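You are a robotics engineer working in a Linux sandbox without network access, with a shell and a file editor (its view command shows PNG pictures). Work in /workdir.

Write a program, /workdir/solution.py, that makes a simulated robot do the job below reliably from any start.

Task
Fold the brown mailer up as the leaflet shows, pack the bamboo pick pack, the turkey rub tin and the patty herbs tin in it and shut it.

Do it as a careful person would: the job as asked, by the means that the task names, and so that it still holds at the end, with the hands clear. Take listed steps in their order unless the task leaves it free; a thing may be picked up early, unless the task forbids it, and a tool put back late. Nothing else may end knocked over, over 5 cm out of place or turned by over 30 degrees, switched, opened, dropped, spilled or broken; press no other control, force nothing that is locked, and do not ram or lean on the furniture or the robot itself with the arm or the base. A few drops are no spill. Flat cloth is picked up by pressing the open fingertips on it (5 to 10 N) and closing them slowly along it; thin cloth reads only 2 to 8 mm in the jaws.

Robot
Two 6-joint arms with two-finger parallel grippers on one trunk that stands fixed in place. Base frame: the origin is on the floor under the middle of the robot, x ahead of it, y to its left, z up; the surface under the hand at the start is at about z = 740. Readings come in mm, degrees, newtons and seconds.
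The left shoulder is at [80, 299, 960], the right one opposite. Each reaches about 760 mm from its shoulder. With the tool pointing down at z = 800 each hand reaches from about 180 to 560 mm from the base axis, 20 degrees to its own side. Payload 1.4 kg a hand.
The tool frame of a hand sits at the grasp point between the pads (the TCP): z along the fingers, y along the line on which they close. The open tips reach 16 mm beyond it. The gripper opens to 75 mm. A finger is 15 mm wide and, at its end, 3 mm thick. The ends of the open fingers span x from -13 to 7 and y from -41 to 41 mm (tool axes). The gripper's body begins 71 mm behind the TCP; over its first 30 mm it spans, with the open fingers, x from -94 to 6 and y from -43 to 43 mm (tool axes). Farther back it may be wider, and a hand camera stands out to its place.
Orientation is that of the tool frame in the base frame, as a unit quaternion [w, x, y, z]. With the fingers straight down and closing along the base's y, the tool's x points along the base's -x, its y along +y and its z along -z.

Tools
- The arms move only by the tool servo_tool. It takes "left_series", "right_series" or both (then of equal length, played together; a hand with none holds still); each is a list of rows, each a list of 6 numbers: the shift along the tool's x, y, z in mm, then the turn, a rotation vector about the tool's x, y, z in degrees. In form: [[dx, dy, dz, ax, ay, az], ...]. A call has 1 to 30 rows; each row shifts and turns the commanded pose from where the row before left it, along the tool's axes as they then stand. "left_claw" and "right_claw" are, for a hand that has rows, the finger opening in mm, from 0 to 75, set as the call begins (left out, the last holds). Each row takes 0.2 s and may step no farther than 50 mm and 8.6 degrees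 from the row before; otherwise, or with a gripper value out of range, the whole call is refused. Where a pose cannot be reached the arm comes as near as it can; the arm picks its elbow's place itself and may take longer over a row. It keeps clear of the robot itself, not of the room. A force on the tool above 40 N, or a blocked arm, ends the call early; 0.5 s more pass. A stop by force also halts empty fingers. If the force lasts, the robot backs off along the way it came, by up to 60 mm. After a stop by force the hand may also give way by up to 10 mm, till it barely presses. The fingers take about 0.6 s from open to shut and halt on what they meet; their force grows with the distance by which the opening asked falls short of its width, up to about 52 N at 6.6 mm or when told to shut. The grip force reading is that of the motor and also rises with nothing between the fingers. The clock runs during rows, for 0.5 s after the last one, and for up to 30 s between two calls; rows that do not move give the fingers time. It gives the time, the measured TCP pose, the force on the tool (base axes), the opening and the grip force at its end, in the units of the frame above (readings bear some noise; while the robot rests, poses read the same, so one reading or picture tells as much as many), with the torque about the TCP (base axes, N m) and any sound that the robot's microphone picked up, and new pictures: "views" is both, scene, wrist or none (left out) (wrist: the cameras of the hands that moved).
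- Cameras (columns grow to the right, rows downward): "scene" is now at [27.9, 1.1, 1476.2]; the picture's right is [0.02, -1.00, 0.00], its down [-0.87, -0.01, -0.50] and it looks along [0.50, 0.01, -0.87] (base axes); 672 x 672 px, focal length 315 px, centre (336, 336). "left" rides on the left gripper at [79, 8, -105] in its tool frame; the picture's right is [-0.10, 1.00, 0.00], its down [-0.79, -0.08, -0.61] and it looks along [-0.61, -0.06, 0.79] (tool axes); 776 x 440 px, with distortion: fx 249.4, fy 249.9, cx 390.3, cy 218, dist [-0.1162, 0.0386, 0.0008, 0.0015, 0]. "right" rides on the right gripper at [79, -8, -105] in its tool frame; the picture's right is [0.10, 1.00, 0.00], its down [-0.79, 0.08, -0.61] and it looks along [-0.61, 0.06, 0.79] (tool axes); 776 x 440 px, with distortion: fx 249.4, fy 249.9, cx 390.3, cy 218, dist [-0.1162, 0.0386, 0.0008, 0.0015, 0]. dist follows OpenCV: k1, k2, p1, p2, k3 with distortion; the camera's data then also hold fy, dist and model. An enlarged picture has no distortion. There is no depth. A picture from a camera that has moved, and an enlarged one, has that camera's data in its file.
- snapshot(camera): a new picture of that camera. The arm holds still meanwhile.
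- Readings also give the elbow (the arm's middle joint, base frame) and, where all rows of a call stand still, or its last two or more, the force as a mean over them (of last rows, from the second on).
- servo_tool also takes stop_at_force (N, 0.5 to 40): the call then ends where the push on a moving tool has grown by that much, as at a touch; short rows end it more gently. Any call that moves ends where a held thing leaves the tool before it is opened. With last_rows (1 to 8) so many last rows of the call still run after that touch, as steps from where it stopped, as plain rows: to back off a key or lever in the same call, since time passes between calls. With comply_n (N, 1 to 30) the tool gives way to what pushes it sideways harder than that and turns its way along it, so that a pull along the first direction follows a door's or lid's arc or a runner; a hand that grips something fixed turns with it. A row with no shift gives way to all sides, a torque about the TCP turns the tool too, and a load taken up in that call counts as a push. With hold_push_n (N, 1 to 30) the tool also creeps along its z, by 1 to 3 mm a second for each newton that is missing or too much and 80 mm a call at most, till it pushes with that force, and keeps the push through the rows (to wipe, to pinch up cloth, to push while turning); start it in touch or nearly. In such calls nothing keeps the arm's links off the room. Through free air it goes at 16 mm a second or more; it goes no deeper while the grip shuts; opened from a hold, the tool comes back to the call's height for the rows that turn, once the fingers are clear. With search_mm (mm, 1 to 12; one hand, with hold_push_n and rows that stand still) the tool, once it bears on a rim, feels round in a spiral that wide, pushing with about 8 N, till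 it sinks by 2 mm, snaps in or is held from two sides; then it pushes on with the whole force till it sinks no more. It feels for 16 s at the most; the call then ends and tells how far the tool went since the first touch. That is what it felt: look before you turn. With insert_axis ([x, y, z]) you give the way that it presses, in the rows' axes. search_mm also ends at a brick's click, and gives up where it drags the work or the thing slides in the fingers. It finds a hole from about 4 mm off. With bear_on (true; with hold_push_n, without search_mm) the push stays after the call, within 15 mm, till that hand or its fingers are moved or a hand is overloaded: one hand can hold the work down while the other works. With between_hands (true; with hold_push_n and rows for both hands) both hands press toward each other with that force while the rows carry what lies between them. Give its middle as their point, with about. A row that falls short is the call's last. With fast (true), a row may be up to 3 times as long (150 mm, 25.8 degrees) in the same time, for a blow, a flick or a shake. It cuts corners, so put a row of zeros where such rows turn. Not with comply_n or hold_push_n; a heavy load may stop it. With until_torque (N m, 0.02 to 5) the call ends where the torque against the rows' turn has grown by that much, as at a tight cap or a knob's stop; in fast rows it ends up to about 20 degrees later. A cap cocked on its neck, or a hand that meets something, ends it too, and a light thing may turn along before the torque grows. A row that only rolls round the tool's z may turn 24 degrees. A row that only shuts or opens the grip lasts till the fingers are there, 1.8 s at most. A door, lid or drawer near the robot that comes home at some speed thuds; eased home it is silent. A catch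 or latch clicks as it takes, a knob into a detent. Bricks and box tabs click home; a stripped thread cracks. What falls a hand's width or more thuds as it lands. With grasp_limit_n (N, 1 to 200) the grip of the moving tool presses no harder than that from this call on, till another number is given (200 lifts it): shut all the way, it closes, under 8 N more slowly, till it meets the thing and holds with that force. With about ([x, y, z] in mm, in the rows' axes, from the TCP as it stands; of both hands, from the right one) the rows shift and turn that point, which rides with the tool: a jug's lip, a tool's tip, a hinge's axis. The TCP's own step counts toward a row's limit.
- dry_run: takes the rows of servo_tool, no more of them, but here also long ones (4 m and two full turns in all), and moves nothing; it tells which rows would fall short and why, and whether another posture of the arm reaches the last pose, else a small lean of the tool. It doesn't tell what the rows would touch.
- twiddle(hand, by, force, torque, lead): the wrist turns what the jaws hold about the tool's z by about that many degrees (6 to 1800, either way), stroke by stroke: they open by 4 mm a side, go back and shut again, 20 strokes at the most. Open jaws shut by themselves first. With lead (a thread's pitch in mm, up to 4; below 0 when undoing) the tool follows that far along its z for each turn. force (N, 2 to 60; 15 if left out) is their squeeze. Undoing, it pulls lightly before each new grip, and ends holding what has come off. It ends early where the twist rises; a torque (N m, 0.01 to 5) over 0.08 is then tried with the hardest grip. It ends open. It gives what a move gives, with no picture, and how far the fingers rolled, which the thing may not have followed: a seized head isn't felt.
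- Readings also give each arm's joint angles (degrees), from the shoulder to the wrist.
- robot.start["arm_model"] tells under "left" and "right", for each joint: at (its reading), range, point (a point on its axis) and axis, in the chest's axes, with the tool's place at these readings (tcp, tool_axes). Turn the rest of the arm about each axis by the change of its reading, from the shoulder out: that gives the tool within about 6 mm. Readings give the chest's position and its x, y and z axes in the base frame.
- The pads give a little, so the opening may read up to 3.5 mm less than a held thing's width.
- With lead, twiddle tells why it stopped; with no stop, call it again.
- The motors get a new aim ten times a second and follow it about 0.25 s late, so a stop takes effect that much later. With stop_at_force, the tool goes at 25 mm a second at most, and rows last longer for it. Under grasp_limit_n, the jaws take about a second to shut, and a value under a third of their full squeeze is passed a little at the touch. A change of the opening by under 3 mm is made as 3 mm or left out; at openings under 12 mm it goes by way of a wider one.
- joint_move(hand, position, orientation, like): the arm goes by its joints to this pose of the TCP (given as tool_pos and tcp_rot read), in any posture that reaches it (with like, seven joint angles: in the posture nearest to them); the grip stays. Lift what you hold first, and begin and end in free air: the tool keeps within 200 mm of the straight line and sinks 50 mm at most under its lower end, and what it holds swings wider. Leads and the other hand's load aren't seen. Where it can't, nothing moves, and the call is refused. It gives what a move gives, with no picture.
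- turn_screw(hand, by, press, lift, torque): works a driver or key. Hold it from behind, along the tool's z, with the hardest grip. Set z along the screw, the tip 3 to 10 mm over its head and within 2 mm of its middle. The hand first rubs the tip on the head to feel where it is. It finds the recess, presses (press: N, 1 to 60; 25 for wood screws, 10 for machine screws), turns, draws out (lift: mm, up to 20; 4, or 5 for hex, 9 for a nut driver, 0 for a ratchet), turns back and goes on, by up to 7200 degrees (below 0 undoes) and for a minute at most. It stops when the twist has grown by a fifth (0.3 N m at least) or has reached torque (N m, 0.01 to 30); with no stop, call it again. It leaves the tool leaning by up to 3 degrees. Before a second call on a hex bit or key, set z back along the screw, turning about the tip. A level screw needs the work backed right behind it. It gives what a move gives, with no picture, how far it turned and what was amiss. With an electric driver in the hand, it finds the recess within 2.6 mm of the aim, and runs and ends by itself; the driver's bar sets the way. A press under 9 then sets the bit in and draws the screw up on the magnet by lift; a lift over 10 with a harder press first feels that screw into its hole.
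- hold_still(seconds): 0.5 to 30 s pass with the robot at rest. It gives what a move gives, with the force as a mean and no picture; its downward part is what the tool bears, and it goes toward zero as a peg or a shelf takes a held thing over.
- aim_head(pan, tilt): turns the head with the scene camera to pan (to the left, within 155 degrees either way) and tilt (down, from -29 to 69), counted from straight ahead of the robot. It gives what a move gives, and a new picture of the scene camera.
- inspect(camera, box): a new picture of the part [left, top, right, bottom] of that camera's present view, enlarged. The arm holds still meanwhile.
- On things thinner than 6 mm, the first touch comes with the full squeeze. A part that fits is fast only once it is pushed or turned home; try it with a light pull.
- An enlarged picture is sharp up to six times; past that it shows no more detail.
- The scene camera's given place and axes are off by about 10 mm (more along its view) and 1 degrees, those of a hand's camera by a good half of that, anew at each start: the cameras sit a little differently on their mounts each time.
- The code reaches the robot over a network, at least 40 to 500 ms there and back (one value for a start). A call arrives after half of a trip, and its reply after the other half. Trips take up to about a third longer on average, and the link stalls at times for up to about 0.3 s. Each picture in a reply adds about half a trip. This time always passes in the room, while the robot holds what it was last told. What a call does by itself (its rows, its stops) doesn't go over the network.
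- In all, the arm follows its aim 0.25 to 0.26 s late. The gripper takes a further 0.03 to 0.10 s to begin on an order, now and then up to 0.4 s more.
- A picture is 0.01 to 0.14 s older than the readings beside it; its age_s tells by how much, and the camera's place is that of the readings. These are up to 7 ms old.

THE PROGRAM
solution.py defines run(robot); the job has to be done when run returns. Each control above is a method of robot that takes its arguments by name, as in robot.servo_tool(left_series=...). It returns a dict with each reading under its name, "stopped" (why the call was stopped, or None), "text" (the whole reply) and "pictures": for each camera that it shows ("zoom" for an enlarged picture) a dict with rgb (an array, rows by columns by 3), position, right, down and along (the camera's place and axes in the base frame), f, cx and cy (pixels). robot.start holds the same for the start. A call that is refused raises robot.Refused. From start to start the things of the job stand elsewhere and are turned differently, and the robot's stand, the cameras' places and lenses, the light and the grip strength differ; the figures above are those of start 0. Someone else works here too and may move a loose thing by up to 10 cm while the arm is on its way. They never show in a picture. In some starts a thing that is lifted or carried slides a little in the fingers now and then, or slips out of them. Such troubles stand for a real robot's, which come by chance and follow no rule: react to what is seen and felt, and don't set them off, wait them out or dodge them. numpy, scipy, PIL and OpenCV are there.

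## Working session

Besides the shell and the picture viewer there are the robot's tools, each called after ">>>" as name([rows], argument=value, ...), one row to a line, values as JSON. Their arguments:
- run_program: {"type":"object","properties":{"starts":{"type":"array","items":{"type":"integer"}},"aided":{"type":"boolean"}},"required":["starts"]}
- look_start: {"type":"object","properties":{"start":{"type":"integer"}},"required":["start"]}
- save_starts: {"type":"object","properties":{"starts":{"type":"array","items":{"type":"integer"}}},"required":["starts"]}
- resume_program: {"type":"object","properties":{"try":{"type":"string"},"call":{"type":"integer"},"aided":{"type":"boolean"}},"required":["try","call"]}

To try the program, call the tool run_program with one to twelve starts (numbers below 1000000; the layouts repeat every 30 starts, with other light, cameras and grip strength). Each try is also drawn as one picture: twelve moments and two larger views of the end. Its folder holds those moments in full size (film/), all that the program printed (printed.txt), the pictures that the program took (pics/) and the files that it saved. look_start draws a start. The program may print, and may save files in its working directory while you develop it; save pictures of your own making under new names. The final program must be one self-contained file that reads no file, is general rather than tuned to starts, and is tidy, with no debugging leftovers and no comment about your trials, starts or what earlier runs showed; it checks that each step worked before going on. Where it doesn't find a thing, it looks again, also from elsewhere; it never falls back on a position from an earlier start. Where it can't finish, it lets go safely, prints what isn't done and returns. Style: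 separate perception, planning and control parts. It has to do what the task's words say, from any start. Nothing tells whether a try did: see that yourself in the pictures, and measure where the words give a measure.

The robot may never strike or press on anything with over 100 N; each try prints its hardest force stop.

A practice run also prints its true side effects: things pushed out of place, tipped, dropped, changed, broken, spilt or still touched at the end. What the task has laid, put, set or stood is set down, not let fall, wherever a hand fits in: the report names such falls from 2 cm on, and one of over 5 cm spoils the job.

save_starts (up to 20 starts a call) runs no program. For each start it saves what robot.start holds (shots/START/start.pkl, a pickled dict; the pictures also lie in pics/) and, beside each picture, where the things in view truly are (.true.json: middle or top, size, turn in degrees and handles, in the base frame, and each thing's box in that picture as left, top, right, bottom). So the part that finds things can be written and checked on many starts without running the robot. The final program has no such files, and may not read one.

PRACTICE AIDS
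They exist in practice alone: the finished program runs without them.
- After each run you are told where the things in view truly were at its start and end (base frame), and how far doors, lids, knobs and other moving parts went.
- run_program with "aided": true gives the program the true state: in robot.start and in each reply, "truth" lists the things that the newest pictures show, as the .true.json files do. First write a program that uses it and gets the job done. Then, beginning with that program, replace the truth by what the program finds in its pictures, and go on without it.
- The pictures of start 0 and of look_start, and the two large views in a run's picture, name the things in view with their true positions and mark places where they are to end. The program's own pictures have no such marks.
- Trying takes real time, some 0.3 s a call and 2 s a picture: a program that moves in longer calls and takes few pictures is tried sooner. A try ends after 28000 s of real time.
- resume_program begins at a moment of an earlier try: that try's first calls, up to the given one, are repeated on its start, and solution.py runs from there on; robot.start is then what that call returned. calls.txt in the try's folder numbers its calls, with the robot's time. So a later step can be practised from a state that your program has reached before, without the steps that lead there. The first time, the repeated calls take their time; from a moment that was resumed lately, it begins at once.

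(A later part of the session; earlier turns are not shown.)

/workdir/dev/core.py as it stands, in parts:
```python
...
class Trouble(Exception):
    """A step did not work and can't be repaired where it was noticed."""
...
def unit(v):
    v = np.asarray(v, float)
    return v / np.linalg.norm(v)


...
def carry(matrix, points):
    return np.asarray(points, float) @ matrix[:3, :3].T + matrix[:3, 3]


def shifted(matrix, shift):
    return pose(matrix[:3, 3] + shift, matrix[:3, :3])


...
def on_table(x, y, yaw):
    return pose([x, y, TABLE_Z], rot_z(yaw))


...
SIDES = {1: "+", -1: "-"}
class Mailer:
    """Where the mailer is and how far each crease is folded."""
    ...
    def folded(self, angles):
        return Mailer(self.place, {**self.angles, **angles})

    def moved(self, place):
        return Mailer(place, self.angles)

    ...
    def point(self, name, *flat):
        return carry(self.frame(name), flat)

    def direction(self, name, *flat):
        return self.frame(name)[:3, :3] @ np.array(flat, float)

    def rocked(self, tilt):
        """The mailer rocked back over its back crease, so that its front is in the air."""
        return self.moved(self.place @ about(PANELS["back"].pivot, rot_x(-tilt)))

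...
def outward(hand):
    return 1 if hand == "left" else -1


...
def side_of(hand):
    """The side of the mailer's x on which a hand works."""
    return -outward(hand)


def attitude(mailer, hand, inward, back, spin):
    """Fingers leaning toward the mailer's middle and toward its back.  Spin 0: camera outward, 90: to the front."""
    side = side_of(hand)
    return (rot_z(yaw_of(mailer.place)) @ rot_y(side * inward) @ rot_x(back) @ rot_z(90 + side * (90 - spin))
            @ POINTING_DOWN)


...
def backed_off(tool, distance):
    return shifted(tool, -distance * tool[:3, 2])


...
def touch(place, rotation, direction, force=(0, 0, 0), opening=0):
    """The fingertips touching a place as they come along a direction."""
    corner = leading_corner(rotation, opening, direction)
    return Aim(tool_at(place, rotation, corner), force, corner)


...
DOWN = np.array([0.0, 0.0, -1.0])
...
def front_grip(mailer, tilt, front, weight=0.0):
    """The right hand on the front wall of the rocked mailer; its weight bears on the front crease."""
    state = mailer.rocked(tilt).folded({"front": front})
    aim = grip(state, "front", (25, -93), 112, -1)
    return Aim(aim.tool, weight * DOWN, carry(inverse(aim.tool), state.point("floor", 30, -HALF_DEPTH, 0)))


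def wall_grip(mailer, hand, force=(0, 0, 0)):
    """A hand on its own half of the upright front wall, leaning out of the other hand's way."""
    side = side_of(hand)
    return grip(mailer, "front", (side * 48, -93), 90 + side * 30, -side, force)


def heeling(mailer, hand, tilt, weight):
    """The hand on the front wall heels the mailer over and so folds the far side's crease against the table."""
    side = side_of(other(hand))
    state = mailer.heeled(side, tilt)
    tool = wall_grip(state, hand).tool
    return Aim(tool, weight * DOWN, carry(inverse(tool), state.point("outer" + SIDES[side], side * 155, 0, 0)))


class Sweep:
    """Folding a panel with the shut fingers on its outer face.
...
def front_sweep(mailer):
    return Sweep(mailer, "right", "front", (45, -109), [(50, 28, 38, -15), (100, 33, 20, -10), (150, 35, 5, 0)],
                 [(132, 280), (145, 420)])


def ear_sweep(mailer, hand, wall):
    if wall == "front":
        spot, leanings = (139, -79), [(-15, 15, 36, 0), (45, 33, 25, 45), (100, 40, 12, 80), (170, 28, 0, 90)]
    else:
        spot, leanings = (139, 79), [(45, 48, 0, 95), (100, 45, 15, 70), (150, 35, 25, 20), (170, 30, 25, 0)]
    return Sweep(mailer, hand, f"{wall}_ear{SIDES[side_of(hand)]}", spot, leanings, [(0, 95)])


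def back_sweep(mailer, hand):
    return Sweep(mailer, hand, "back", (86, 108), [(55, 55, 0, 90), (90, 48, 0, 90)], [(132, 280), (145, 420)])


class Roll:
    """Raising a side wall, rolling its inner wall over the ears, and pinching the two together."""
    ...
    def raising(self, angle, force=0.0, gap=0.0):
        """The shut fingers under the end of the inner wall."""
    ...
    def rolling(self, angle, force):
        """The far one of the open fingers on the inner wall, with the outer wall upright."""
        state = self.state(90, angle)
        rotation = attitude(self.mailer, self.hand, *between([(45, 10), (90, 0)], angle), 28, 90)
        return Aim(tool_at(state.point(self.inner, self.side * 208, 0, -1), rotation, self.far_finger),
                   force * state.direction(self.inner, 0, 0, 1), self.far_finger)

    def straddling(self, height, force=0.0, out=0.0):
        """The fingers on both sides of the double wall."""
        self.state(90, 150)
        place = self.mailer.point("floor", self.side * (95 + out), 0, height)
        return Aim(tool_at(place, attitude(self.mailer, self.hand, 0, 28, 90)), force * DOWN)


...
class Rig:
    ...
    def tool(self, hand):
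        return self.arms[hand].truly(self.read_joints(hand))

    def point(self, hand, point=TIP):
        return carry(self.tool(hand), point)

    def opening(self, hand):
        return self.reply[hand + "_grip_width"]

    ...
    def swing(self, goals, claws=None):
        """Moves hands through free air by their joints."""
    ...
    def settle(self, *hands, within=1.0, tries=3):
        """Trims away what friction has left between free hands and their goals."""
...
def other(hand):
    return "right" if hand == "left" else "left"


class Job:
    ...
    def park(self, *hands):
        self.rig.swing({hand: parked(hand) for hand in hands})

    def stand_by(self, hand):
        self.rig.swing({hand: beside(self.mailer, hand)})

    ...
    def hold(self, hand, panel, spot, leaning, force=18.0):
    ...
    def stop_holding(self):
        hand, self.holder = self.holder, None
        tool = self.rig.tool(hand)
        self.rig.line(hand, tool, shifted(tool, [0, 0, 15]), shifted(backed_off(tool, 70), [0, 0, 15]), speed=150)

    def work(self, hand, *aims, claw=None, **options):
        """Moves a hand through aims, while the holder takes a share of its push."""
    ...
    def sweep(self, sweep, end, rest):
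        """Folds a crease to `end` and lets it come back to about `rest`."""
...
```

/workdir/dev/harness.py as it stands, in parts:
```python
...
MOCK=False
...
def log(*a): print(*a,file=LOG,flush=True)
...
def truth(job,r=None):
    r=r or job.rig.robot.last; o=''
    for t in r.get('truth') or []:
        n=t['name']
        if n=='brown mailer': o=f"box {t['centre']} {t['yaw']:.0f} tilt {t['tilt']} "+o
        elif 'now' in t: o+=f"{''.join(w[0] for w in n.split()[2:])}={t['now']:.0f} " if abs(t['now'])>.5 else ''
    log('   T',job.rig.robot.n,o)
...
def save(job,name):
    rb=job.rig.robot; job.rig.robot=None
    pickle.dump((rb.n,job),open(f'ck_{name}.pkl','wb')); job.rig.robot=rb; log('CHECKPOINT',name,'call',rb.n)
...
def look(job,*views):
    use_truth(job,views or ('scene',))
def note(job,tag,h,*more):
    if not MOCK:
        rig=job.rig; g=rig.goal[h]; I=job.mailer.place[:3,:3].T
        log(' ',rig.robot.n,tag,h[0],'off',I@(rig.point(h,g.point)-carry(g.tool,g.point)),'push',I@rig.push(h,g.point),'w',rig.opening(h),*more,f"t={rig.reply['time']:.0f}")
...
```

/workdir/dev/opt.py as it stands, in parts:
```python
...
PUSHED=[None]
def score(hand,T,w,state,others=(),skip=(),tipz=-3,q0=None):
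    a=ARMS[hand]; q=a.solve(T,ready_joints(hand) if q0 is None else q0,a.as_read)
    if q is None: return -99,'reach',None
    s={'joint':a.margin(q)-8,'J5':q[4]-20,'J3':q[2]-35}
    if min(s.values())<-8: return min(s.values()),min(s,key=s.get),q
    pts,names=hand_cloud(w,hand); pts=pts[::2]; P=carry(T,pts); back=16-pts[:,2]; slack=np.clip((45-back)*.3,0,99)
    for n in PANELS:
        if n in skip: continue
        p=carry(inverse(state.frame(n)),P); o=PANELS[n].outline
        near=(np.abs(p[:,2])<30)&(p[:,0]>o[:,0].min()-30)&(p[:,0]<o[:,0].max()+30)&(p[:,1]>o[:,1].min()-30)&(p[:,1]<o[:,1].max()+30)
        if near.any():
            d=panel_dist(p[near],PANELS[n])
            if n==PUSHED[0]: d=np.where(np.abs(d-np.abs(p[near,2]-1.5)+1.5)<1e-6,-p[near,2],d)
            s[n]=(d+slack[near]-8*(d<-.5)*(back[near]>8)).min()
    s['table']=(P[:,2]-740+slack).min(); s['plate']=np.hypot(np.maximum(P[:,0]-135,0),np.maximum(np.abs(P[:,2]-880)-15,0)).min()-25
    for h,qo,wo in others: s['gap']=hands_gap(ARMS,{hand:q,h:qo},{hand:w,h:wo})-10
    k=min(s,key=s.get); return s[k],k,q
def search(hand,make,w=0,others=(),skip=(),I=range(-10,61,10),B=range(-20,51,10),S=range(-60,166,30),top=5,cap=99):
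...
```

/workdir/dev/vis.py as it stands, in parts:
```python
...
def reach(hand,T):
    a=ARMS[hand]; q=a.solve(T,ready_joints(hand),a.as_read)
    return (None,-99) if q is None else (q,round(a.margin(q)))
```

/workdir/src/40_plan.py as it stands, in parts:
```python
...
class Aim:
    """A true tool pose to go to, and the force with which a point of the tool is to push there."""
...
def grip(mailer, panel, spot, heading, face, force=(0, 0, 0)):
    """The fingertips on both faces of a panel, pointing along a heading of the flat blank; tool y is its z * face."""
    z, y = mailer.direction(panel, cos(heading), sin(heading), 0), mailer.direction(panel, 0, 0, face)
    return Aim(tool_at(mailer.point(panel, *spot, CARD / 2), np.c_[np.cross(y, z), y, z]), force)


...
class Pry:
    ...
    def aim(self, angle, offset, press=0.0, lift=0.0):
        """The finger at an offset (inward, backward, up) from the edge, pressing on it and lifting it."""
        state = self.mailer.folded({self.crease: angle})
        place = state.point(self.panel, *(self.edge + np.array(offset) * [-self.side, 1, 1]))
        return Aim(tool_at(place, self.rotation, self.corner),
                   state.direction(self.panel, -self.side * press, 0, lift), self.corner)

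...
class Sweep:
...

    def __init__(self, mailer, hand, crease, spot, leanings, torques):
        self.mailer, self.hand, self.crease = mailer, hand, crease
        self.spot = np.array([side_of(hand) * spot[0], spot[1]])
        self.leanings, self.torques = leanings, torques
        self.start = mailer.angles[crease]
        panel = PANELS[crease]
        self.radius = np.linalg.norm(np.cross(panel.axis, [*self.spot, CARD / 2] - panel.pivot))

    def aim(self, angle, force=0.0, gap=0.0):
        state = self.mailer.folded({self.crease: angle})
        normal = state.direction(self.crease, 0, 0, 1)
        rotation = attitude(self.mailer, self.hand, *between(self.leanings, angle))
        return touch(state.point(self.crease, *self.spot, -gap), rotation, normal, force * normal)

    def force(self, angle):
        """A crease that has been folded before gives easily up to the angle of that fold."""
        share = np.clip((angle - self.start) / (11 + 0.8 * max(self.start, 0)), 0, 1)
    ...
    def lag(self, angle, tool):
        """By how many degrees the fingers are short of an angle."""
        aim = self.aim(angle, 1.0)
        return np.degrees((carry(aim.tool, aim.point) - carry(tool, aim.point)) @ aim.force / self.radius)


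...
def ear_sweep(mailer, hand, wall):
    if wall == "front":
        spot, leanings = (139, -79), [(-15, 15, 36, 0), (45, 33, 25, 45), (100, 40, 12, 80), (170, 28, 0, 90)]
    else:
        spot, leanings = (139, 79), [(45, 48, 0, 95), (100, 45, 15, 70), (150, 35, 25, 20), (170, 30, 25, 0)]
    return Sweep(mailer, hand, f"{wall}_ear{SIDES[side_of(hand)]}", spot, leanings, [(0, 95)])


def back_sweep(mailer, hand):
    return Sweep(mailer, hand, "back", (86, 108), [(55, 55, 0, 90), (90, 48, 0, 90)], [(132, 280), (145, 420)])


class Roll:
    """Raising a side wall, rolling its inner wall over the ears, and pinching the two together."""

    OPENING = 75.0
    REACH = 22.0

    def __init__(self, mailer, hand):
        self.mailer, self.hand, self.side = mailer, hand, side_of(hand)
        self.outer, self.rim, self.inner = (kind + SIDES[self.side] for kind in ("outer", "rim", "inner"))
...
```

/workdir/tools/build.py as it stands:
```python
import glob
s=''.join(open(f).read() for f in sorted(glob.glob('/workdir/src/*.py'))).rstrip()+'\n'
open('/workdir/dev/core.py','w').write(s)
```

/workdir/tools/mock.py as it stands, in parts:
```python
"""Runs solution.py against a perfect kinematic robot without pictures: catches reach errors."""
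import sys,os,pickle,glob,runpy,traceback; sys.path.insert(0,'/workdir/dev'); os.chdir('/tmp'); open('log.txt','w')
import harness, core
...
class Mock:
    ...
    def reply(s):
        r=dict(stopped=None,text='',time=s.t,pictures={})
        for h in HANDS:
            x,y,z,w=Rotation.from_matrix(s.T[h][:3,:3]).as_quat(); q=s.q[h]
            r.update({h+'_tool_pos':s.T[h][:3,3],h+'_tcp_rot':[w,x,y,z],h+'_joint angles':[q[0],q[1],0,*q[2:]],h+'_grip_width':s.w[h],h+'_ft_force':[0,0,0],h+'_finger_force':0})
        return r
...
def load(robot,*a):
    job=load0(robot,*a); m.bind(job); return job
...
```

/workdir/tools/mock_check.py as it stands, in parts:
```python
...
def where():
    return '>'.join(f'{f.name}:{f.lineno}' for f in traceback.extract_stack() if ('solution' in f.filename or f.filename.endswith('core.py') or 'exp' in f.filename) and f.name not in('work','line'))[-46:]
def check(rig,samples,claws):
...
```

```bash
cd /workdir
mkdir -p dev/old; cp solution.py dev/old/s047.py; cat > dev/steps.py <<'E'
from harness import *
def front_wall(job):
    rig=job.rig
    p=job.mailer.place; tilt=np.degrees(np.arcsin(-p[2,1])); log('tilt',tilt)
    flat=job.mailer.rocked(-tilt); G=front_grip(flat,tilt,40-tilt); h='right'; job.gripped='front'
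    rig.swing({h:backed_off(G.tool,60)},claws={h:60}); job.work(h,G,speed=80); job.note('at',h); truth(job)
    job.work(h,G,claw=0,grasp_limit_n=30,wait=4); job.note('grip',h); truth(job)
    if not MOCK and not 1<rig.opening(h)<4: raise Trouble('front grip')
    T=rig.tool('left'); job.work('left',T,claw=30,wait=2); job.work('left',shifted(T,job.mailer.direction('wing-',-50,0,0)),speed=150); job.park('left')
    flat=flat.moved(on_table(420,0,-90)); job.work(h,front_grip(flat,tilt,40-tilt))
    job.work(h,front_grip(flat,tilt/2,50-tilt/2,2),front_grip(flat,0,58,3.5),front_grip(flat,0,80,3.5),front_grip(flat,0,105,3.5),speed=70); job.note('105',h); truth(job)
    job.work(h,front_grip(flat,0,80,2),front_grip(flat,0,58,0.5),speed=90); T=rig.tool(h); job.work(h,T,claw=30,wait=2); job.work(h,backed_off(T,70),speed=150)
    job.mailer=flat.folded({'front':55,'wing-':15}); job.look(); job.gripped=0
    job.hold('left','floor',(70,20),(25,10,0))
    job.sweep(front_sweep(job.mailer),148,80); job.stop_holding(); job.look()
def take_front(job,g):
    rig=job.rig; G=wall_grip(job.mailer,g); job.gripped='front'
    rig.swing({g:shifted(backed_off(G.tool,70),[0,0,10])},claws={g:45}); job.work(g,G,speed=90); rig.settle(g,within=2); job.note('at',g)
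    job.work(g,G,claw=0,grasp_limit_n=200,wait=3); job.note('grip',g,rig.reply[g+'_finger_force'])
def bear(job,g,front,force=10):
    job.mailer=job.mailer.folded({'front':front}); job.work(g,wall_grip(job.mailer,g,force*DOWN)); job.holder=g
def let_go(job):
    rig=job.rig; g,job.holder=job.holder,None
    job.mailer=job.mailer.folded({'front':80}); G=wall_grip(job.mailer,g); job.work(g,G); T=rig.tool(g); job.work(g,T,claw=35,wait=2); job.work(g,backed_off(T,75),speed=150); job.stand_by(g); job.gripped=0
def ears(job,h):
    for wall in ('front','back'):
        job.sweep(ear_sweep(job.mailer,h,wall),162,82); job.look()
def heel(job,g,a=45):
    job.holder=None; home=on_table(420,0,-90)
    m=job.mailer.folded({'front':78}); job.work(g,wall_grip(m,g))
    m=m.moved(on_table(415,outward(g)*40,-90-outward(g)*5)); S=SIDES[side_of(other(g))]
    job.work(g,heeling(m,g,0,0),*[heeling(m,g,v,2.6*min(v/15,1)) for v in np.linspace(0,a,5)[1:]],speed=100); job.note('heeled',g); truth(job)
    job.mailer=m.folded({'outer'+S:17}).moved(home)
    job.work(g,*[heeling(m,g,v,1.5*max(v-20,0)/25) for v in np.linspace(a,0,5)[1:]],wall_grip(job.mailer,g),speed=100)
    bear(job,g,87); job.look()
def repush(job,h,a=92):
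    f=back_sweep(job.mailer,h); f.torques=[(0,150)]; job.sweep(f,a,78); job.look()
def raise_side(job,h):
    rig=job.rig; S=SIDES[side_of(h)]
    a=job.mailer.angles['outer'+S]
    if a<8: raise Trouble('heel')
    r=Roll(job.mailer,h)
    rig.swing({h:backed_off(r.raising(a,gap=30).tool,30)},claws={h:0}); job.work(h,r.raising(a,gap=25),r.raising(a,gap=3),speed=90)
    job.work(h,*[r.raising(v,1.8*min((v-a)/20,1)) for v in np.linspace(a,90,7)[1:]],speed=80); job.note('raised',h); job.look()
def close_side(job,h):
    rig=job.rig; r=Roll(job.mailer,h)
    job.work(h,r.rolling(45,3.0),claw=75,wait=2); job.note('open',h); truth(job)
    job.work(h,*[r.rolling(v,3.6) for v in (60,75,90,105,122)],speed=60); job.note('122',h); truth(job)
    job.work(h,r.straddling(28,3),claw=40,speed=60); job.note('40',h); truth(job)
    job.work(h,r.straddling(23,3),claw=22,speed=60); job.note('22',h); truth(job)
    job.work(h,r.straddling(22,3),claw=0,grasp_limit_n=30,wait=4); job.note('pinch',h,rig.reply[h+'_finger_force']); truth(job)
    job.work(h,r.straddling(20,8),claw=0,grasp_limit_n=200,wait=4); job.note('hard',h,rig.reply[h+'_finger_force']); job.look(h)
    job.work(h,r.straddling(22),claw=60,wait=3); truth(job)
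E
cat > solution.py <<'E'
import sys; sys.path.insert(0,'/workdir/dev')
from steps import *
@quiet
def run(robot):
    job=load(robot,47,'vee'); job.gripped='wing-'
    front_wall(job); save(job,'front')
    take_front(job,'left'); bear(job,'left',80); job.look(); ears(job,'right'); let_go(job); save(job,'ears1')
    take_front(job,'right'); bear(job,'right',80); job.look(); ears(job,'left'); save(job,'ears2')
    job.park('left'); heel(job,'right'); repush(job,'left'); save(job,'ready')
    raise_side(job,'left'); save(job,'raised'); close_side(job,'left'); save(job,'closed')
E
sed -i "s/'solution' in f.filename or f.filename.endswith('core.py') or 'exp' in f.filename/'solution' in f.filename or f.filename.endswith('core.py') or 'steps' in f.filename/" tools/mock_check.py;  python3 tools/mock.py | tail -32
```

```text
130 run:6>front_wall:6  JOINT=3[[35.0, -13.0, 172.0, -36.0, 83.0, -77.0]]
133 run:6>front_wall:9 l:wing-=5f-
145 run:6>front_wall:15>sweep:1084 r:front=4f-
146 run:6>front_wall:15>sweep:1086 r:front=5f- l:front=4f-
147 run:6>front_wall:15>sweep:1098 r:front=6f-
155 run:7>ears:27>sweep:1084 r:front_ear+=3f-
156 run:7>ears:27>sweep:1086 r:front_ear+=-1f-
157 run:7>ears:27>sweep:1098 r:front_ear+=5f+
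160 run:7>ears:27>sweep:1084 r:back_ear+=1f+
161 run:7>ears:27>sweep:1086 r:back_ear+=2f+
173 run:8>ears:27>sweep:1084 l:front_ear-=3f+
174 run:8>ears:27>sweep:1086 l:front_ear-=-1f+
175 run:8>ears:27>sweep:1098 l:front_ear-=5f-
178 run:8>ears:27>sweep:1084 l:back_ear-=1f-
179 run:8>ears:27>sweep:1086 l:back_ear-=2f- l:wing-=2rail
180 run:8>ears:27>sweep:1098 l:wing-=2rail
188 run:9>repush:37>sweep:1084 l:wing-=-2f- l:back=4f- l:back_ear-=6f-
189 run:9>repush:37>sweep:1086 l:back=5f- l:back_ear-=6f- l:wing-=-2rail
190 run:9>repush:37>sweep:1098 l:back=5f- l:wing-=-2f- l:back_ear-=6f-
193 run:10>raise_side:43 l:inner-=2f-
194 run:10>raise_side:44 l:inner-=-2f-
198 run:10>close_side:50 l:front_ear-=2f+
199 run:10>close_side:51 l:back_ear-=6f+ l:front_ear-=-1f+
200 run:10>close_side:52 l:back_ear-=5f+ l:front_ear-=-2f+
mock ok 152 s
```

```bash
cd /workdir; cat > /tmp/t.py <<'E'
import sys; sys.path.insert(0,'/workdir/dev')
from opt import *
import opt
A={'front':86,'back':60,'lid':-4,'front_ear+':85,'back_ear+':85,'front_ear-':85,'back_ear-':85,'outer+':18,'wing+':0}
m=Mailer(on_table(420,0,-90),A)
T=wall_grip(m,'left').tool; q,_=reach('left',T); oth=[('left',q,3)]
opt.PUSHED[0]='back'
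for a in (58,75,92):
    make=lambda l:(Sweep(m,'right','back',(84,104),[(0,*l)],[(0,0)]).aim(a).tool,m.folded({'back':a}))
    import itertools
    out=[]
    for l in itertools.product((55,62,70,76),(-30,-15,0,15),(30,60,90,120,150)):
        T,st=make(l); s,k,_=score('right',T,0,st); out.append((round(s),l,k))
    print(a,sorted(out,reverse=True)[:6])
opt.PUSHED[0]='lid'
for a in (58,75,92):
    out=[]
    for l in itertools.product((20,35,50,65),(-30,-15,0,15),(0,30,60,90,120,150)):
        st=m.folded({'back':a}); n=st.direction('lid',0,0,1); T=touch(st.point('lid',76,215,0),attitude(m,'right',*l),n).tool
        s,k,_=score('right',T,0,st); out.append((round(s),l,k))
    print('lid',a,sorted(out,reverse=True)[:6])
E
python3 /tmp/t.py
```

```text
58 [(-2, (70, 0, 90), 'back'), (-3, (62, 0, 120), 'back'), (-4, (76, 15, 90), 'back'), (-5, (76, 0, 90), 'J5'), (-6, (70, 15, 90), 'back'), (-6, (55, 0, 150), 'wing+')]
75 [(-1, (70, 0, 90), 'back'), (-2, (62, 0, 90), 'back'), (-3, (55, 0, 150), 'back'), (-4, (70, 15, 90), 'back'), (-4, (70, 0, 120), 'table'), (-4, (62, 15, 120), 'back')]
92 [(7, (55, -15, 150), 'joint'), (1, (70, 0, 90), 'J5'), (1, (62, 0, 120), 'back'), (1, (55, 0, 120), 'back'), (0, (62, 0, 90), 'wing+'), (-1, (70, 0, 120), 'table')]
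lid 58 [(-4, (65, 0, 150), 'wing+'), (-6, (65, 15, 120), 'wing+'), (-8, (65, 0, 30), 'lid'), (-8, (50, 0, 150), 'J3'), (-9, (65, 15, 150), 'wing+'), (-9, (65, 15, 90), 'lid')]
lid 75 [(-2, (65, 0, 90), 'wing+'), (-3, (65, 0, 120), 'wing+'), (-3, (65, 0, 60), 'lid'), (-3, (50, 0, 150), 'lid'), (-3, (50, 0, 120), 'lid'), (-4, (65, 15, 120), 'lid')]
lid 92 [(8, (50, 0, 90), 'lid'), (6, (65, 0, 90), 'wing+'), (0, (50, 0, 120), 'lid'), (-1, (65, 0, 120), 'wing+'), (-1, (65, 0, 60), 'lid'), (-1, (50, 0, 150), 'lid')]
```

```bash
cd /workdir; python3 - <<'E'
p='src/40_plan.py'; s=open(p).read()
s=s[:s.index('def back_sweep')]+'''def ear_grip(mailer, hand, force=0.0):
    """The fingers on both faces of a back ear, by which the back wall is pulled upright."""
    side = side_of(hand)
    ear = "back_ear" + SIDES[side]
    tool = grip(mailer, ear, (side * 127, 92), -90 - side * 38, -side).tool
    return Aim(tool, force * unit(mailer.direction("back", 0, -1, 1)))


'''+s[s.index('class Roll'):]
open(p,'w').write(s)
p='dev/steps.py'; s=open(p).read()
s=s[:s.index('def repush')]+'''def repush(job,h,a=92):
    rig=job.rig; S=SIDES[side_of(h)]; m=job.mailer; b=m.angles['back']; G=ear_grip(m,h); job.gripped='back_ear'+S
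    rig.swing({h:backed_off(G.tool,70)},claws={h:40}); job.work(h,G,speed=90); job.work(h,G,claw=0,grasp_limit_n=20,wait=4); job.note('ear',h); truth(job)
    st=lambda v:m.folded({'back':v,'back_ear'+S:88})
    job.work(h,ear_grip(st((a+b)/2),h,1),ear_grip(st(a),h,4),speed=60); job.note('up',h); truth(job)
    job.work(h,ear_grip(st(84),h),speed=60); job.work(h,ear_grip(st(84),h),claw=30,wait=2); job.work(h,backed_off(rig.goal[h].tool,70),speed=150); job.mailer=st(80); job.stand_by(h); job.look(); job.gripped=0
'''+s[s.index('def raise_side'):]
open(p,'w').write(s)
E
python3 tools/build.py; DRAW=191 python3 tools/mock.py | tail -12
```

```text
156 run:7>ears:27>sweep:1090 r:front_ear+=-1f-
157 run:7>ears:27>sweep:1102 r:front_ear+=5f+
160 run:7>ears:27>sweep:1088 r:back_ear+=1f+
161 run:7>ears:27>sweep:1090 r:back_ear+=2f+
173 run:8>ears:27>sweep:1088 l:front_ear-=3f+
174 run:8>ears:27>sweep:1090 l:front_ear-=-1f+
175 run:8>ears:27>sweep:1102 l:front_ear-=5f-
178 run:8>ears:27>sweep:1088 l:back_ear-=1f-
179 run:8>ears:27>sweep:1090 l:back_ear-=2f- l:wing-=2rail
180 run:8>ears:27>sweep:1102 l:wing-=2rail
187 run:9>repush:38  JOINT=-37[[32.0, 15.0, 120.0, 23.0, 97.0, -155.0]]
MOCK FAIL ['solution.py:9', 'core.py:968'] Trouble("the left hand can't reach [431. 107. 867.]")
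```

```bash
cd /workdir; sed -i 's/-90 - side \* 38, -side)/-90 - side * 38, side)/' src/40_plan.py; python3 tools/build.py; DRAW=189,190 python3 tools/mock.py | tail -9
```

```text
197 run:10>raise_side:48 l:inner-=-2f- r:front=-2f-
198 run:10>close_side:51 r:front=-2f-
199 run:10>close_side:52 r:front=-2f-
200 run:10>close_side:53 r:front=-2f-
201 run:10>close_side:54 l:front_ear-=2f+ r:front=-2f-
202 run:10>close_side:55 l:back_ear-=4f- l:front_ear-=-1f+ r:front=-2f-
203 run:10>close_side:56 l:back_ear-=3f- l:front_ear-=-2f+ r:front=-2f-
204 run:10>close_side:57 r:front=-2f-
mock ok 156 s
```

>>> resume_program(try="047_start14", call=129, aided=true)

```text
start 14: the program ran to its end; ended at 372 s after 94 calls; force stops 0; side effects: kit front is still touched; kit left inner is still touched; picture: runs/048_start14/film.png
truly, at the start (base frame, mm): brown mailer middle [439.0, 76.0, 741.0], turned -91.0 degrees; bamboo pick pack middle [556.0, -266.0, 749.0], turned -41.0 degrees; brown mailer inside top [443.0, 76.0, 743.0], turned -91.0 degrees; turkey rub tin middle [604.0, 272.0, 750.0], turned 77.0 degrees; patty herbs tin middle [692.0, 356.0, 750.0], turned 65.0 degrees; brown mailer right front ear middle [350.0, -42.0, 741.0], turned to -0.0 degrees (shut 90.0, open 0.0); brown mailer left inner wall middle [444.0, 275.0, 741.0], turned to 0.0 degrees (shut 90.0, open 0.0); brown mailer left front ear middle [356.0, 198.0, 741.0], turned to -0.0 degrees (shut 90.0, open 0.0); brown mailer left wall top middle [443.0, 241.0, 741.0], turned to 0.0 degrees (shut 90.0, open 0.0); brown mailer right inner wall middle [434.0, -123.0, 741.0], turned to 0.0 degrees (shut 90.0, open 0.0); brown mailer right wall top middle [435.0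, -89.0, 741.0], turned to 0.0 degrees (shut 90.0, open 0.0); brown mailer left outer wall middle [443.0, 206.0, 741.0], turned to -0.0 degrees (shut 90.0, open 0.0); brown mailer right outer wall middle [436.0, -54.0, 741.0], turned to -0.0 degrees (shut 90.0, open 0.0); brown mailer front wall middle [352.0, 78.0, 741.0], turned to -0.0 degrees (shut 90.0, open 0.0); brown mailer left back ear middle [529.0, 194.0, 741.0], turned to 0.0 degrees (shut 90.0, open 0.0); brown mailer right back ear middle [523.0, -46.0, 741.0], turned to 0.0 degrees (shut 90.0, open 0.0)
truly, at the end (base frame, mm): brown mailer middle [437.0, -1.0, 741.0], turned -90.0 degrees; bamboo pick pack middle [559.0, -269.0, 749.0], turned -39.0 degrees; turkey rub tin middle [604.0, 272.0, 750.0], turned 77.0 degrees; patty herbs tin middle [692.0, 356.0, 750.0], turned 65.0 degrees; brown mailer left inner wall middle [436.0, 72.0, 789.0], turned to 98.9 degrees (shut 90.0, open 0.0); brown mailer left outer wall middle [436.0, 98.0, 773.0], turned to 88.4 degrees (shut 90.0, open 0.0); brown mailer left wall top middle [436.0, 97.0, 807.0], turned to 35.0 degrees (shut 90.0, open 0.0); brown mailer left front ear middle [403.0, 94.0, 773.0], turned to 89.7 degrees (shut 90.0, open 0.0); brown mailer left back ear middle [478.0, 94.0, 778.0], turned to 88.9 degrees (shut 90.0, open 0.0); brown mailer right front ear middle [404.0, -97.0, 773.0], turned to 89.5 degrees (shut 90.0, open 0.0); brown mailer front wall middle [378.0, -1.0, 773.0], turned to 86.6 degrees (shut 90.0, open 0.0); brown mailer back wall middle [502.0, -1.0, 772.0], turned to 73.0 degrees (shut 90.0, open 0.0); brown mailer right outer wall middle [437.0, -131.0, 742.0], turned to 0.2 degrees (shut 90.0, open 0.0);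 brown mailer left lid wing middle [518.0, 103.0, 859.0], turned to 44.6 degrees (shut 90.0, open 0.0); brown mailer right back ear middle [481.0, -107.0, 777.0], turned to 64.3 degrees (shut 90.0, open 0.0); brown mailer right wall top middle [437.0, -166.0, 742.0], turned to 0.7 degrees (shut 90.0, open 0.0)
truly, parts that move: brown mailer right front ear turns from 90 (shut) to 0 (open) degrees: -0 at the start, -13.5 to 172 on the way, 89.5 at the end; brown mailer left inner wall turns from 90 (shut) to 0 (open) degrees: 0 at the start, 0 to 123.1 on the way, 98.9 at the end; brown mailer left front ear turns from 90 (shut) to 0 (open) degrees: -0 at the start, -13.5 to 172 on the way, 89.7 at the end; brown mailer left wall top turns from 90 (shut) to 0 (open) degrees: 0 at the start, 0 to 46.8 on the way, 35 at the end; brown mailer right inner wall turns from 90 (shut) to 0 (open) degrees: 0 at the start, 0 to 1.3 on the way, 0.9 at the end; brown mailer right wall top turns from 90 (shut) to 0 (open) degrees: 0 at the start, 0 to 2.2 on the way, 0.7 at the end; brown mailer left outer wall turns from 90 (shut) to 0 (open) degrees: -0 at the start, -0 to 90.4 on the way, 88.4 at the end; brown mailer right outer wall turns from 90 (shut) to 0 (open) degrees: -0 at the start, -0 to 8.7 on the way, 0.2 at the end
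```

```bash
cd /workdir; cat $(ls -d runs/* | tail -1)/log.txt | cut -c1-170
```

```text
tilt 19.79225751758954
  131 at r off [-0.3 -0.6  2.2] push [-0.5  2.1  0. ] w 60.5 t=210
   T 131 box [447.0, -66.0, 763.0] -74 tilt 20 llw=31 lbe=-5 l=-4 tf=-1 row=7 low=1 lfe=1 bw=71 
  132 grip r off [-1.6  2.7 10.1] push [-0.4  1.6 -1.1] w 2.4 t=214
   T 132 box [449.0, -65.0, 768.0] -74 tilt 27 llw=30 fw=10 lbe=-5 l=-3 tf=-1 row=8 low=1 lfe=1 bw=78 
  137 105 r off [ 2.1 -1.5 -2.1] push [-0.1  0.8 -2.8] w 2.4 t=223
   T 137 box [435.0, 2.0, 741.0] -90 tilt 0 fw=104 bw=74 row=1 rbe=-5 lfe=1 rwt=1 l=-5 low=1 riw=1 
   T 141 [419.4  -4.3] -90.0  front=52 rim+=1 back=74 back_ear+=-5 inner+=1 lid=-5
  144 hold l off [-0.4 -4.8 -4.2] push [ -0.4  -0.3 -14.8] w 0.0 t=235
  147 swept r off [7.1 2.6 4.9] push [ -3.5   5.5 -11. ] w 0.0 lag 3 t=240
  148 swept r off [7.1 3.1 4.1] push [ -3.1   5.7 -10.9] w 0.0 lag 2 t=241
   T 149 [423.8  -5.8] -87.7  front=141 back_ear-=-5 front_ear-=-14 front_ear+=-14 back=74 back_ear+=-5 wing-=11 rim+=1
   T 153 [423.9  -5.7] -87.7  wing-=11 back_ear-=-5 front_ear-=-1 back=74 lid=-5 front=76 inner+=1 rim+=1 tuck=-1
CHECKPOINT front call 153
  155 at l off [-0.4 -0.2 -0.3] push [ 0.4  0.4 -0.2] w 45.1 t=251
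  156 grip l off [ 0.8  0.2 -0.5] push [-0.2  0.1  0.6] w 2.4 59.0 t=253
   T 158 [425.4  -6.7] -87.4  front=79 front_ear-=-1 back=74 back_ear-=-5 inner+=1 front_ear+=-1 wing-=11 lid=-5
  161 swept r off [-1.1 -8.1  2.5] push [-1.  -1.1 -1.3] w 0.0 lag -10 t=263
   T 162 [426.5  -4.9] -86.8  front_ear+=172 front=79 front_ear-=-1 rim+=1 back_ear+=-5 back=74 inner+=1 back_ear-=-5
   T 165 [426.3  -4.8] -86.8  front=79 front_ear-=-1 back=74 back_ear-=-5 front_ear+=90 inner+=1 wing-=11 lid=-5
  168 swept r off [5.4 8.3 4.7] push [-2.   1.5 -1.3] w 0.0 lag -6 t=277
   T 169 [432.6  13.4] -81.3  back_ear+=124 front=81 outer+=1 front_ear-=-1 front_ear+=90 rim+=1 wing+=62 back=70 outer-=1 inner+=1
   T 172 [432.3  10.3] -83.1  front=80 front_ear-=-1 back=70 back_ear-=-5 front_ear+=90 inner+=1 rim+=1 wing-=11
CHECKPOINT ears1 call 176
  179 at r off [ 0.2  1.1 -0. ] push [-0.6  0.2 -0.6] w 44.8 t=294
  180 grip r off [-1.5  2.3  0.9] push [-0.2  0.  -0.5] w 2.4 58.9 t=295
   T 182 [436.4   8.1] -83.1  front_ear+=90 front=79 back_ear+=64 back=69 inner+=1 front_ear-=-1 wing+=52
  185 swept l off [ 1.4 -7.9 -0.6] push [-0.3 -1.1  0.1] w 0.0 lag -10 t=305
   T 186 [437.4   7.1] -83.8  front_ear-=172 front_ear+=90 front=79 back_ear+=64 back_ear-=-5 back=69
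   T 189 [437.1   7. ] -83.5  front_ear+=90 front=79 back_ear+=64 back=69 front_ear-=90 inner+=1 wing+=52
  192 swept l off [1.1 6.1 3.7] push [ 0.4  1.  -0.3] w 0.0 lag -6 t=319
   T 193 [439.1   1.3] -85.7  back_ear-=160 front_ear+=90 front=79 back=66 front_ear-=90 wing-=59 lid=-5 back_ear+=64
   T 196 [438.8   1.2] -85.4  front_ear+=90 front=80 back_ear+=64 back=65 front_ear-=90 inner+=1 wing+=52
CHECKPOINT ears2 call 196
  199 heeled r off [ 3.6 -5.3 -4.1] push [-0.5  0.5 -2.9] w 2.4 t=332
   T 199 box [427.0, -9.0, 811.0] -85 tilt 45 rfe=90 fw=78 rbe=64 rwt=1 bw=65 lfe=89 riw=1 rlw=52 low=45 lbe=82 
   T 202 [423.6  -6.6] -90.7  front_ear+=90 front=87 back_ear+=64 back=66 front_ear-=89 inner+=1 wing+=52 back_ear-=82 lid=-6 outer-=18
  205 ear l off [ 1.   0.7 -2.7] push [-0.3 -0.3  1.2] w 2.4 t=344
   T 205 box [439.0, -2.0, 741.0] -91 tilt 0 lbe=84 rfe=90 fw=86 low=18 lfe=89 llw=40 bw=56 rbe=64 rwt=1 
  206 up l off [ 1.4 -2.7 -3.7] push [-0.6 -3.  -1.4] w 2.4 t=346
   T 206 box [437.0, -1.0, 741.0] -90 tilt 0 lbe=88 low=18 lfe=89 rfe=90 fw=87 llw=43 bw=81 rbe=64 rwt=1 
   T 211 [422.7  -7.1] -90.3  front_ear+=90 front=87 back_ear+=64 back=72 front_ear-=89 wing+=52 inner+=1 lid=-6
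CHECKPOINT ready call 211
  214 raised l off [ 3.8 -2.4  0.7] push [ 1.1  0.6 -0. ] w 0.0 t=359
   T 215 [422.7  -7.1] -90.3  inner-=6 front_ear+=90 front=87 rim-=6 wing-=45 outer-=87 front_ear-=89 back_ear-=88 back_ear+=64 back=72 lid=-6
CHECKPOINT raised call 215
  216 open l off [ 7.4 -0.6  2.3] push [ 0.9  0.1 -1.7] w 74.8 t=361
   T 216 box [437.0, -1.0, 741.0] -90 tilt 0 liw=14 lwt=36 rfe=90 fw=87 low=90 lfe=90 lbe=93 llw=45 rbe=64 rwt=1 bw=72 l=-6 
  217 122 l off [-5.3  0.6 -1.3] push [-1.1  0.2 -3.2] w 74.8 t=364
   T 217 box [437.0, -1.0, 741.0] -90 tilt 0 lwt=47 low=88 liw=82 lfe=90 rfe=90 lbe=90 fw=86 llw=45 rbe=64 bw=72 rwt=1 l=-6 
  218 40 l off [13.9  0.9  2.6] push [-2.   0.3 -2.8] w 57.5 t=365
   T 218 box [437.0, -1.0, 741.0] -90 tilt 0 liw=94 low=88 lwt=42 lfe=90 lbe=89 rfe=90 fw=86 bw=72 llw=45 rbe=64 rwt=1 l=-6 
  219 22 l off [15.3  2.   4.5] push [-2.   0.8 -3.6] w 46.4 t=366
   T 219 box [437.0, -1.0, 741.0] -90 tilt 0 liw=99 low=89 lwt=39 lfe=90 lbe=89 rfe=90 fw=86 bw=72 rbe=64 llw=45 rwt=1 l=-6 
  220 pinch l off [11.   2.2  5.8] push [-1.2  1.1 -4.8] w 36.2 26.0 t=368
   T 220 box [437.0, -1.0, 741.0] -90 tilt 0 liw=112 low=90 lwt=34 lfe=90 lbe=89 rfe=90 fw=86 bw=72 rbe=64 llw=45 rwt=1 l=-6 
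  221 hard l off [3.5 1.  5.6] push [  0.2   1.9 -11.1] w 17.6 49.4 t=370
   T 222 [422.6  -7.1] -90.2  inner-=123 outer-=90 rim-=45 front_ear-=90 back_ear-=90 front_ear+=90 front=86 back=73 wing-=45 back_ear+=64
   T 223 box [437.0, -1.0, 741.0] -90 tilt 0 liw=99 low=88 lwt=35 lfe=90 lbe=89 rfe=90 fw=87 bw=73 llw=45 rbe=64 rwt=1 
CHECKPOINT closed call 223
```

```bash
cd /workdir
cat >> dev/opt.py <<'E'
from multiprocessing import Pool
_F=[None]
def _one(k): return _F[0](*k)
def best_path(f,angles,I,B,S,step=(15,15,30)):
    """maximin path through attitudes; f(angle,leaning)->(score,why)"""
    L=[l for l in itertools.product(I,B,S) if np.hypot(*l[:2])<=78]; _F[0]=f; A=np.array(L)
    with Pool(os.cpu_count()) as p: R=p.map(_one,[(a,l) for a in angles for l in L],50)
    sc=np.array([r[0] for r in R]).reshape(len(angles),-1); why=np.array([r[1] for r in R]).reshape(len(angles),-1)
    cost=np.exp(-np.clip(sc,-30,30)/4); D=np.abs(A[:,None]-A[None]); pen=np.where((D<=step).all(-1),1e-3*((D/step)**2).sum(-1),1e9)
    tot=cost[0]; back=[]
    for c in cost[1:]: t=tot[None]+pen; back.append(t.argmin(1)); tot=t.min(1)+c
    i=tot.argmin(); idx=[i]
    for b in back[::-1]: i=b[i]; idx.append(i)
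    for k,(a,i) in enumerate(zip(angles,idx[::-1])): print((a,*L[i]),round(sc[k,i]),why[k,i],'| best',round(sc[k].max()),L[sc[k].argmax()])
E
sed -i '2i import os' dev/opt.py; nproc; cat > /tmp/t.py <<'E'
import os; os.environ['OMP_NUM_THREADS']=os.environ['OPENBLAS_NUM_THREADS']='1'
import sys; sys.path.insert(0,'/workdir/dev')
from opt import *
import opt
cv2.setNumThreads(0)
A={'front':80,'back':80,'lid':-4,'front_ear+':90,'wing+':10}
m=Mailer(on_table(420,0,-90),A)
opt.PUSHED[0]='back_ear+'
def f(a,l):
    s,k,_=score('right',Sweep(m,'right','back_ear+',(139,79),[(0,*l)],[(0,0)]).aim(a).tool,0,m.folded({'back_ear+':a}),skip=('outer-','rim-','inner-','wing-','front_ear-','back_ear-')); return s,k
best_path(f,(-10,15,40,60,80,100,120,140,160),range(10,75,10),range(-10,55,10),range(-20,165,20),(10,10,40))
E
time python3 /tmp/t.py
```

```text
2
(-10, 50, -10, 100) 1 back_ear+ | best 1 (50, -10, 100)
(15, 50, -10, 100) 12 back_ear+ | best 12 (50, -10, 100)
(40, 50, 0, 120) 13 back_ear+ | best 14 (50, -10, 100)
(60, 50, 10, 100) 13 back_ear+ | best 14 (50, -10, 100)
(80, 50, 20, 60) 13 back_ear+ | best 14 (50, 0, 120)
(100, 40, 20, 20) 13 back_ear+ | best 14 (40, 30, 120)
(120, 40, 10, -20) 13 front_ear+ | best 14 (40, 10, 160)
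(140, 30, 20, -20) 13 back_ear+ | best 13 (30, 20, -20)
(160, 30, 20, -20) 13 back_ear+ | best 13 (20, 40, 60)
real	0m9.910s
user	0m19.029s
sys	0m0.084s
```

```bash
cd /workdir; sed -i 's/tipz=-3,q0=None):/tipz=-3,q0=None,bias={}):/; s/^    k=min(s,key=s.get); return s\[k\],k,q/    s={k:v+bias.get(k,0) for k,v in s.items()}; k=min(s,key=s.get); return s[k],k,q/' dev/opt.py; sed -i "s/skip=('outer-'/bias={'wing+':-18,'lid':-18,'tuck':-18,'back_ear+':3},skip=('outer-'/; s/range(10,75,10),range(-10,55,10),range(-20,165,20),(10,10,40)/range(14,75,8),range(-16,57,8),range(-40,165,20),(16,16,40)/" /tmp/t.py; python3 /tmp/t.py
```

```text
(-10, 54, -8, 100) 3 back_ear+ | best 3 (54, -8, 100)
(15, 54, -8, 100) 15 back_ear+ | best 15 (46, -8, 120)
(40, 54, 0, 100) 16 J5 | best 16 (54, -8, 100)
(60, 54, 16, 100) 16 back_ear+ | best 17 (54, 8, 100)
(80, 46, 32, 60) 15 wing+ | best 17 (54, 24, 100)
(100, 38, 24, 20) 13 front_ear+ | best 17 (38, 32, 120)
(120, 22, 16, -20) 12 front_ear+ | best 12 (22, 16, -20)
(140, 14, 24, -20) 15 back_ear+ | best 15 (14, 24, -20)
(160, 14, 32, 0) 16 back_ear+ | best 16 (14, 32, 0)
```

```bash
cd /workdir; python3 - <<'E'
p='src/40_plan.py'; s=open(p).read()
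s=s.replace('''        spot, leanings = (139, 79), [(45, 48, 0, 95), (100, 45, 15, 70), (150, 35, 25, 20), (170, 30, 25, 0)]
''','''        spot, leanings = (139, 74), [(15, 54, -8, 100), (40, 54, 0, 100), (60, 54, 16, 95), (80, 46, 30, 60),
                                     (100, 38, 26, 20), (120, 26, 22, -10), (160, 18, 28, -10)]
''')
s=s.replace("[(0, 95)])","[(0, 90)], 1.0 * (wall == 'back'))")
s=s.replace("leanings, torques):\n        self.mailer, self.hand, self.crease = mailer, hand, crease","leanings, torques, weight=0.0):\n        self.mailer, self.hand, self.crease, self.weight = mailer, hand, crease, weight")
s=s.replace("rotation, normal, force * normal)\n\n    def force","rotation, normal,\n                     force * normal + min(force, self.weight) * DOWN)\n\n    def force")
s=s.replace('''        aim = self.aim(angle, 1.0)
        return np.degrees((carry(aim.tool, aim.point) - carry(tool, aim.point)) @ aim.force / self.radius)''','''        aim, normal = self.aim(angle), self.mailer.folded({self.crease: angle}).direction(self.crease, 0, 0, 1)
        return np.degrees((carry(aim.tool, aim.point) - carry(tool, aim.point)) @ normal / self.radius)''')
open(p,'w').write(s)
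p='dev/steps.py'; s=open(p).read()
s=s.replace("job.sweep(ear_sweep(job.mailer,h,wall),162,82)","job.sweep(ear_sweep(job.mailer.folded({'back':max(job.mailer.angles['back'],76)}),h,wall),155,82)")
s=s.replace("job.work(h,ear_grip(st(84),h),speed=60); job.work(h,ear_grip(st(84),h),claw=30,wait=2)","job.work(h,ear_grip(st(a),h,2),claw=30,wait=3); job.work(h,ear_grip(st(a),h))")
open(p,'w').write(s)
E
cat > solution.py <<'E'
import sys; sys.path.insert(0,'/workdir/dev')
from steps import *
@quiet
def run(robot):
    job=load(robot,48,'front')
    take_front(job,'left'); bear(job,'left',80); job.look(); ears(job,'right'); let_go(job); save(job,'ears1')
    take_front(job,'right'); bear(job,'right',80); job.look(); ears(job,'left'); save(job,'ears2')
    job.park('left'); heel(job,'right'); repush(job,'left'); save(job,'ready')
    raise_side(job,'left'); save(job,'raised'); close_side(job,'left'); save(job,'closed')
E
python3 tools/build.py; python3 tools/mock.py | grep -v 'r:front=-2f-$' | tail -32
```

```text
159 run:6>ears:27>sweep:1090 r:front_ear+=5f-
160 run:6>ears:27>sweep:1092 r:front_ear+=-1f-
161 run:6>ears:27>sweep:1104 r:front_ear+=5f+
MOCK FAIL ['solution.py:6', 'core.py:1089', 'core.py:970'] Trouble("the right hand can't reach [ 528. -192.  791.]")
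```

>>> resume_program(try="048_start14", call=153, aided=true)

```text
start 14: the program ran to its end; ended at 268 s after 12 calls; force stops 0; side effects: kit front is still touched; picture: runs/049_start14/film.png
truly, at the start (base frame, mm): brown mailer middle [439.0, 76.0, 741.0], turned -91.0 degrees; bamboo pick pack middle [556.0, -266.0, 749.0], turned -41.0 degrees; brown mailer inside top [443.0, 76.0, 743.0], turned -91.0 degrees; turkey rub tin middle [604.0, 272.0, 750.0], turned 77.0 degrees; patty herbs tin middle [692.0, 356.0, 750.0], turned 65.0 degrees; brown mailer right front ear middle [350.0, -42.0, 741.0], turned to -0.0 degrees (shut 90.0, open 0.0); brown mailer left inner wall middle [444.0, 275.0, 741.0], turned to 0.0 degrees (shut 90.0, open 0.0); brown mailer left front ear middle [356.0, 198.0, 741.0], turned to -0.0 degrees (shut 90.0, open 0.0); brown mailer left wall top middle [443.0, 241.0, 741.0], turned to 0.0 degrees (shut 90.0, open 0.0); brown mailer right inner wall middle [434.0, -123.0, 741.0], turned to 0.0 degrees (shut 90.0, open 0.0); brown mailer right wall top middle [435.0, -89.0, 741.0], turned to 0.0 degrees (shut 90.0, open 0.0); brown mailer left outer wall middle [443.0, 206.0, 741.0], turned to -0.0 degrees (shut 90.0, open 0.0); brown mailer right outer wall middle [436.0, -54.0, 741.0], turned to -0.0 degrees (shut 90.0, open 0.0); brown mailer front wall middle [352.0, 78.0, 741.0], turned to -0.0 degrees (shut 90.0, open 0.0); brown mailer left back ear middle [529.0, 194.0, 741.0], turned to 0.0 degrees (shut 90.0, open 0.0); brown mailer right back ear middle [523.0, -46.0, 741.0], turned to 0.0 degrees (shut 90.0, open 0.0)
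truly, at the end (base frame, mm): brown mailer middle [439.0, 1.0, 742.0], turned -86.0 degrees; bamboo pick pack middle [556.0, -266.0, 749.0], turned -40.0 degrees; brown mailer inside top [443.0, 1.0, 743.0], turned -86.0 degrees; turkey rub tin middle [604.0, 272.0, 750.0], turned 77.0 degrees; patty herbs tin middle [692.0, 356.0, 750.0], turned 65.0 degrees; brown mailer front wall middle [377.0, -3.0, 772.0], turned to 79.8 degrees (shut 90.0, open 0.0); brown mailer left front ear middle [369.0, 116.0, 771.0], turned to -0.9 degrees (shut 90.0, open 0.0); brown mailer left outer wall middle [431.0, 131.0, 742.0], turned to 0.1 degrees (shut 90.0, open 0.0); brown mailer left wall top middle [428.0, 165.0, 742.0], turned to 0.0 degrees (shut 90.0, open 0.0); brown mailer back wall middle [504.0, 5.0, 772.0], turned to 73.6 degrees (shut 90.0, open 0.0); brown mailer left back ear middle [498.0, 125.0, 770.0], turned to -5.2 degrees (shut 90.0, open 0.0); brown mailer right front ear middle [408.0, -98.0, 776.0], turned to 86.1 degrees (shut 90.0, open 0.0); brown mailer right inner wall middle [452.0, -198.0, 743.0], turned to 1.1 degrees (shut 90.0, open 0.0); brown mailer left inner wall middle [426.0, 200.0, 742.0], turned to -0.0 degrees (shut 90.0, open 0.0); brown mailer left lid wing middle [522.0, 116.0, 855.0], turned to 10.6 degrees (shut 90.0, open 0.0); brown mailer right wall top middle [450.0, -164.0, 742.0], turned to 1.0 degrees (shut 90.0, open 0.0)
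truly, parts that move: brown mailer right front ear turns from 90 (shut) to 0 (open) degrees: -0 at the start, -13.5 to 167.2 on the way, 86.1 at the end; brown mailer left inner wall turns from 90 (shut) to 0 (open) degrees: 0 at the start, 0 to 0 on the way, -0 at the end; brown mailer left front ear turns from 90 (shut) to 0 (open) degrees: -0 at the start, -13.5 to 0.7 on the way, -0.9 at the end; brown mailer left wall top turns from 90 (shut) to 0 (open) degrees: 0 at the start, 0 to 0 on the way, 0 at the end; brown mailer right inner wall turns from 90 (shut) to 0 (open) degrees: 0 at the start, 0 to 1.3 on the way, 1.1 at the end; brown mailer right wall top turns from 90 (shut) to 0 (open) degrees: 0 at the start, 0 to 2.2 on the way, 1 at the end; brown mailer left outer wall turns from 90 (shut) to 0 (open) degrees: -0 at the start, -0 to 1.4 on the way, 0.1 at the end; brown mailer right outer wall turns from 90 (shut) to 0 (open) degrees: -0 at the start, -0 to 8.7 on the way, 0 at the end
```

```bash
cd /workdir; cat $(ls -d runs/* | tail -1)/log.txt | cut -c1-150
```

```text
  155 at l off [ 0.3  0.6 -0.4] push [-0.5  0.1  0.7] w 45.1 t=251
  156 grip l off [ 0.5  0.3 -0.4] push [-0.2  0.2  0.5] w 2.4 59.0 t=253
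   T 158 [424.8  -5.7] -87.2  front=80 front_ear-=-1 back=74 back_ear-=-5 inner+=1 front_ear+=-1 wing-=11 lid=-5
  161 swept r off [-2.7 -9.3  2.5] push [-0.8 -0.7 -1. ] w 0.0 lag -12 t=263
   T 162 [425.6  -4.7] -86.6  front_ear+=167 front=80 front_ear-=-1 rim+=1 back_ear+=-5 back=74 inner+=1 back_ear-=-5
   T 165 [425.1  -4.8] -86.9  front=80 front_ear-=-1 back=74 back_ear-=-5 front_ear+=86 inner+=1 wing-=11 rim+=1
EXC ['solution.py:6', 'steps.py:27', 'core.py:1089', 'core.py:970'] Trouble("the right hand can't reach [ 532. -189.  791.]")
```

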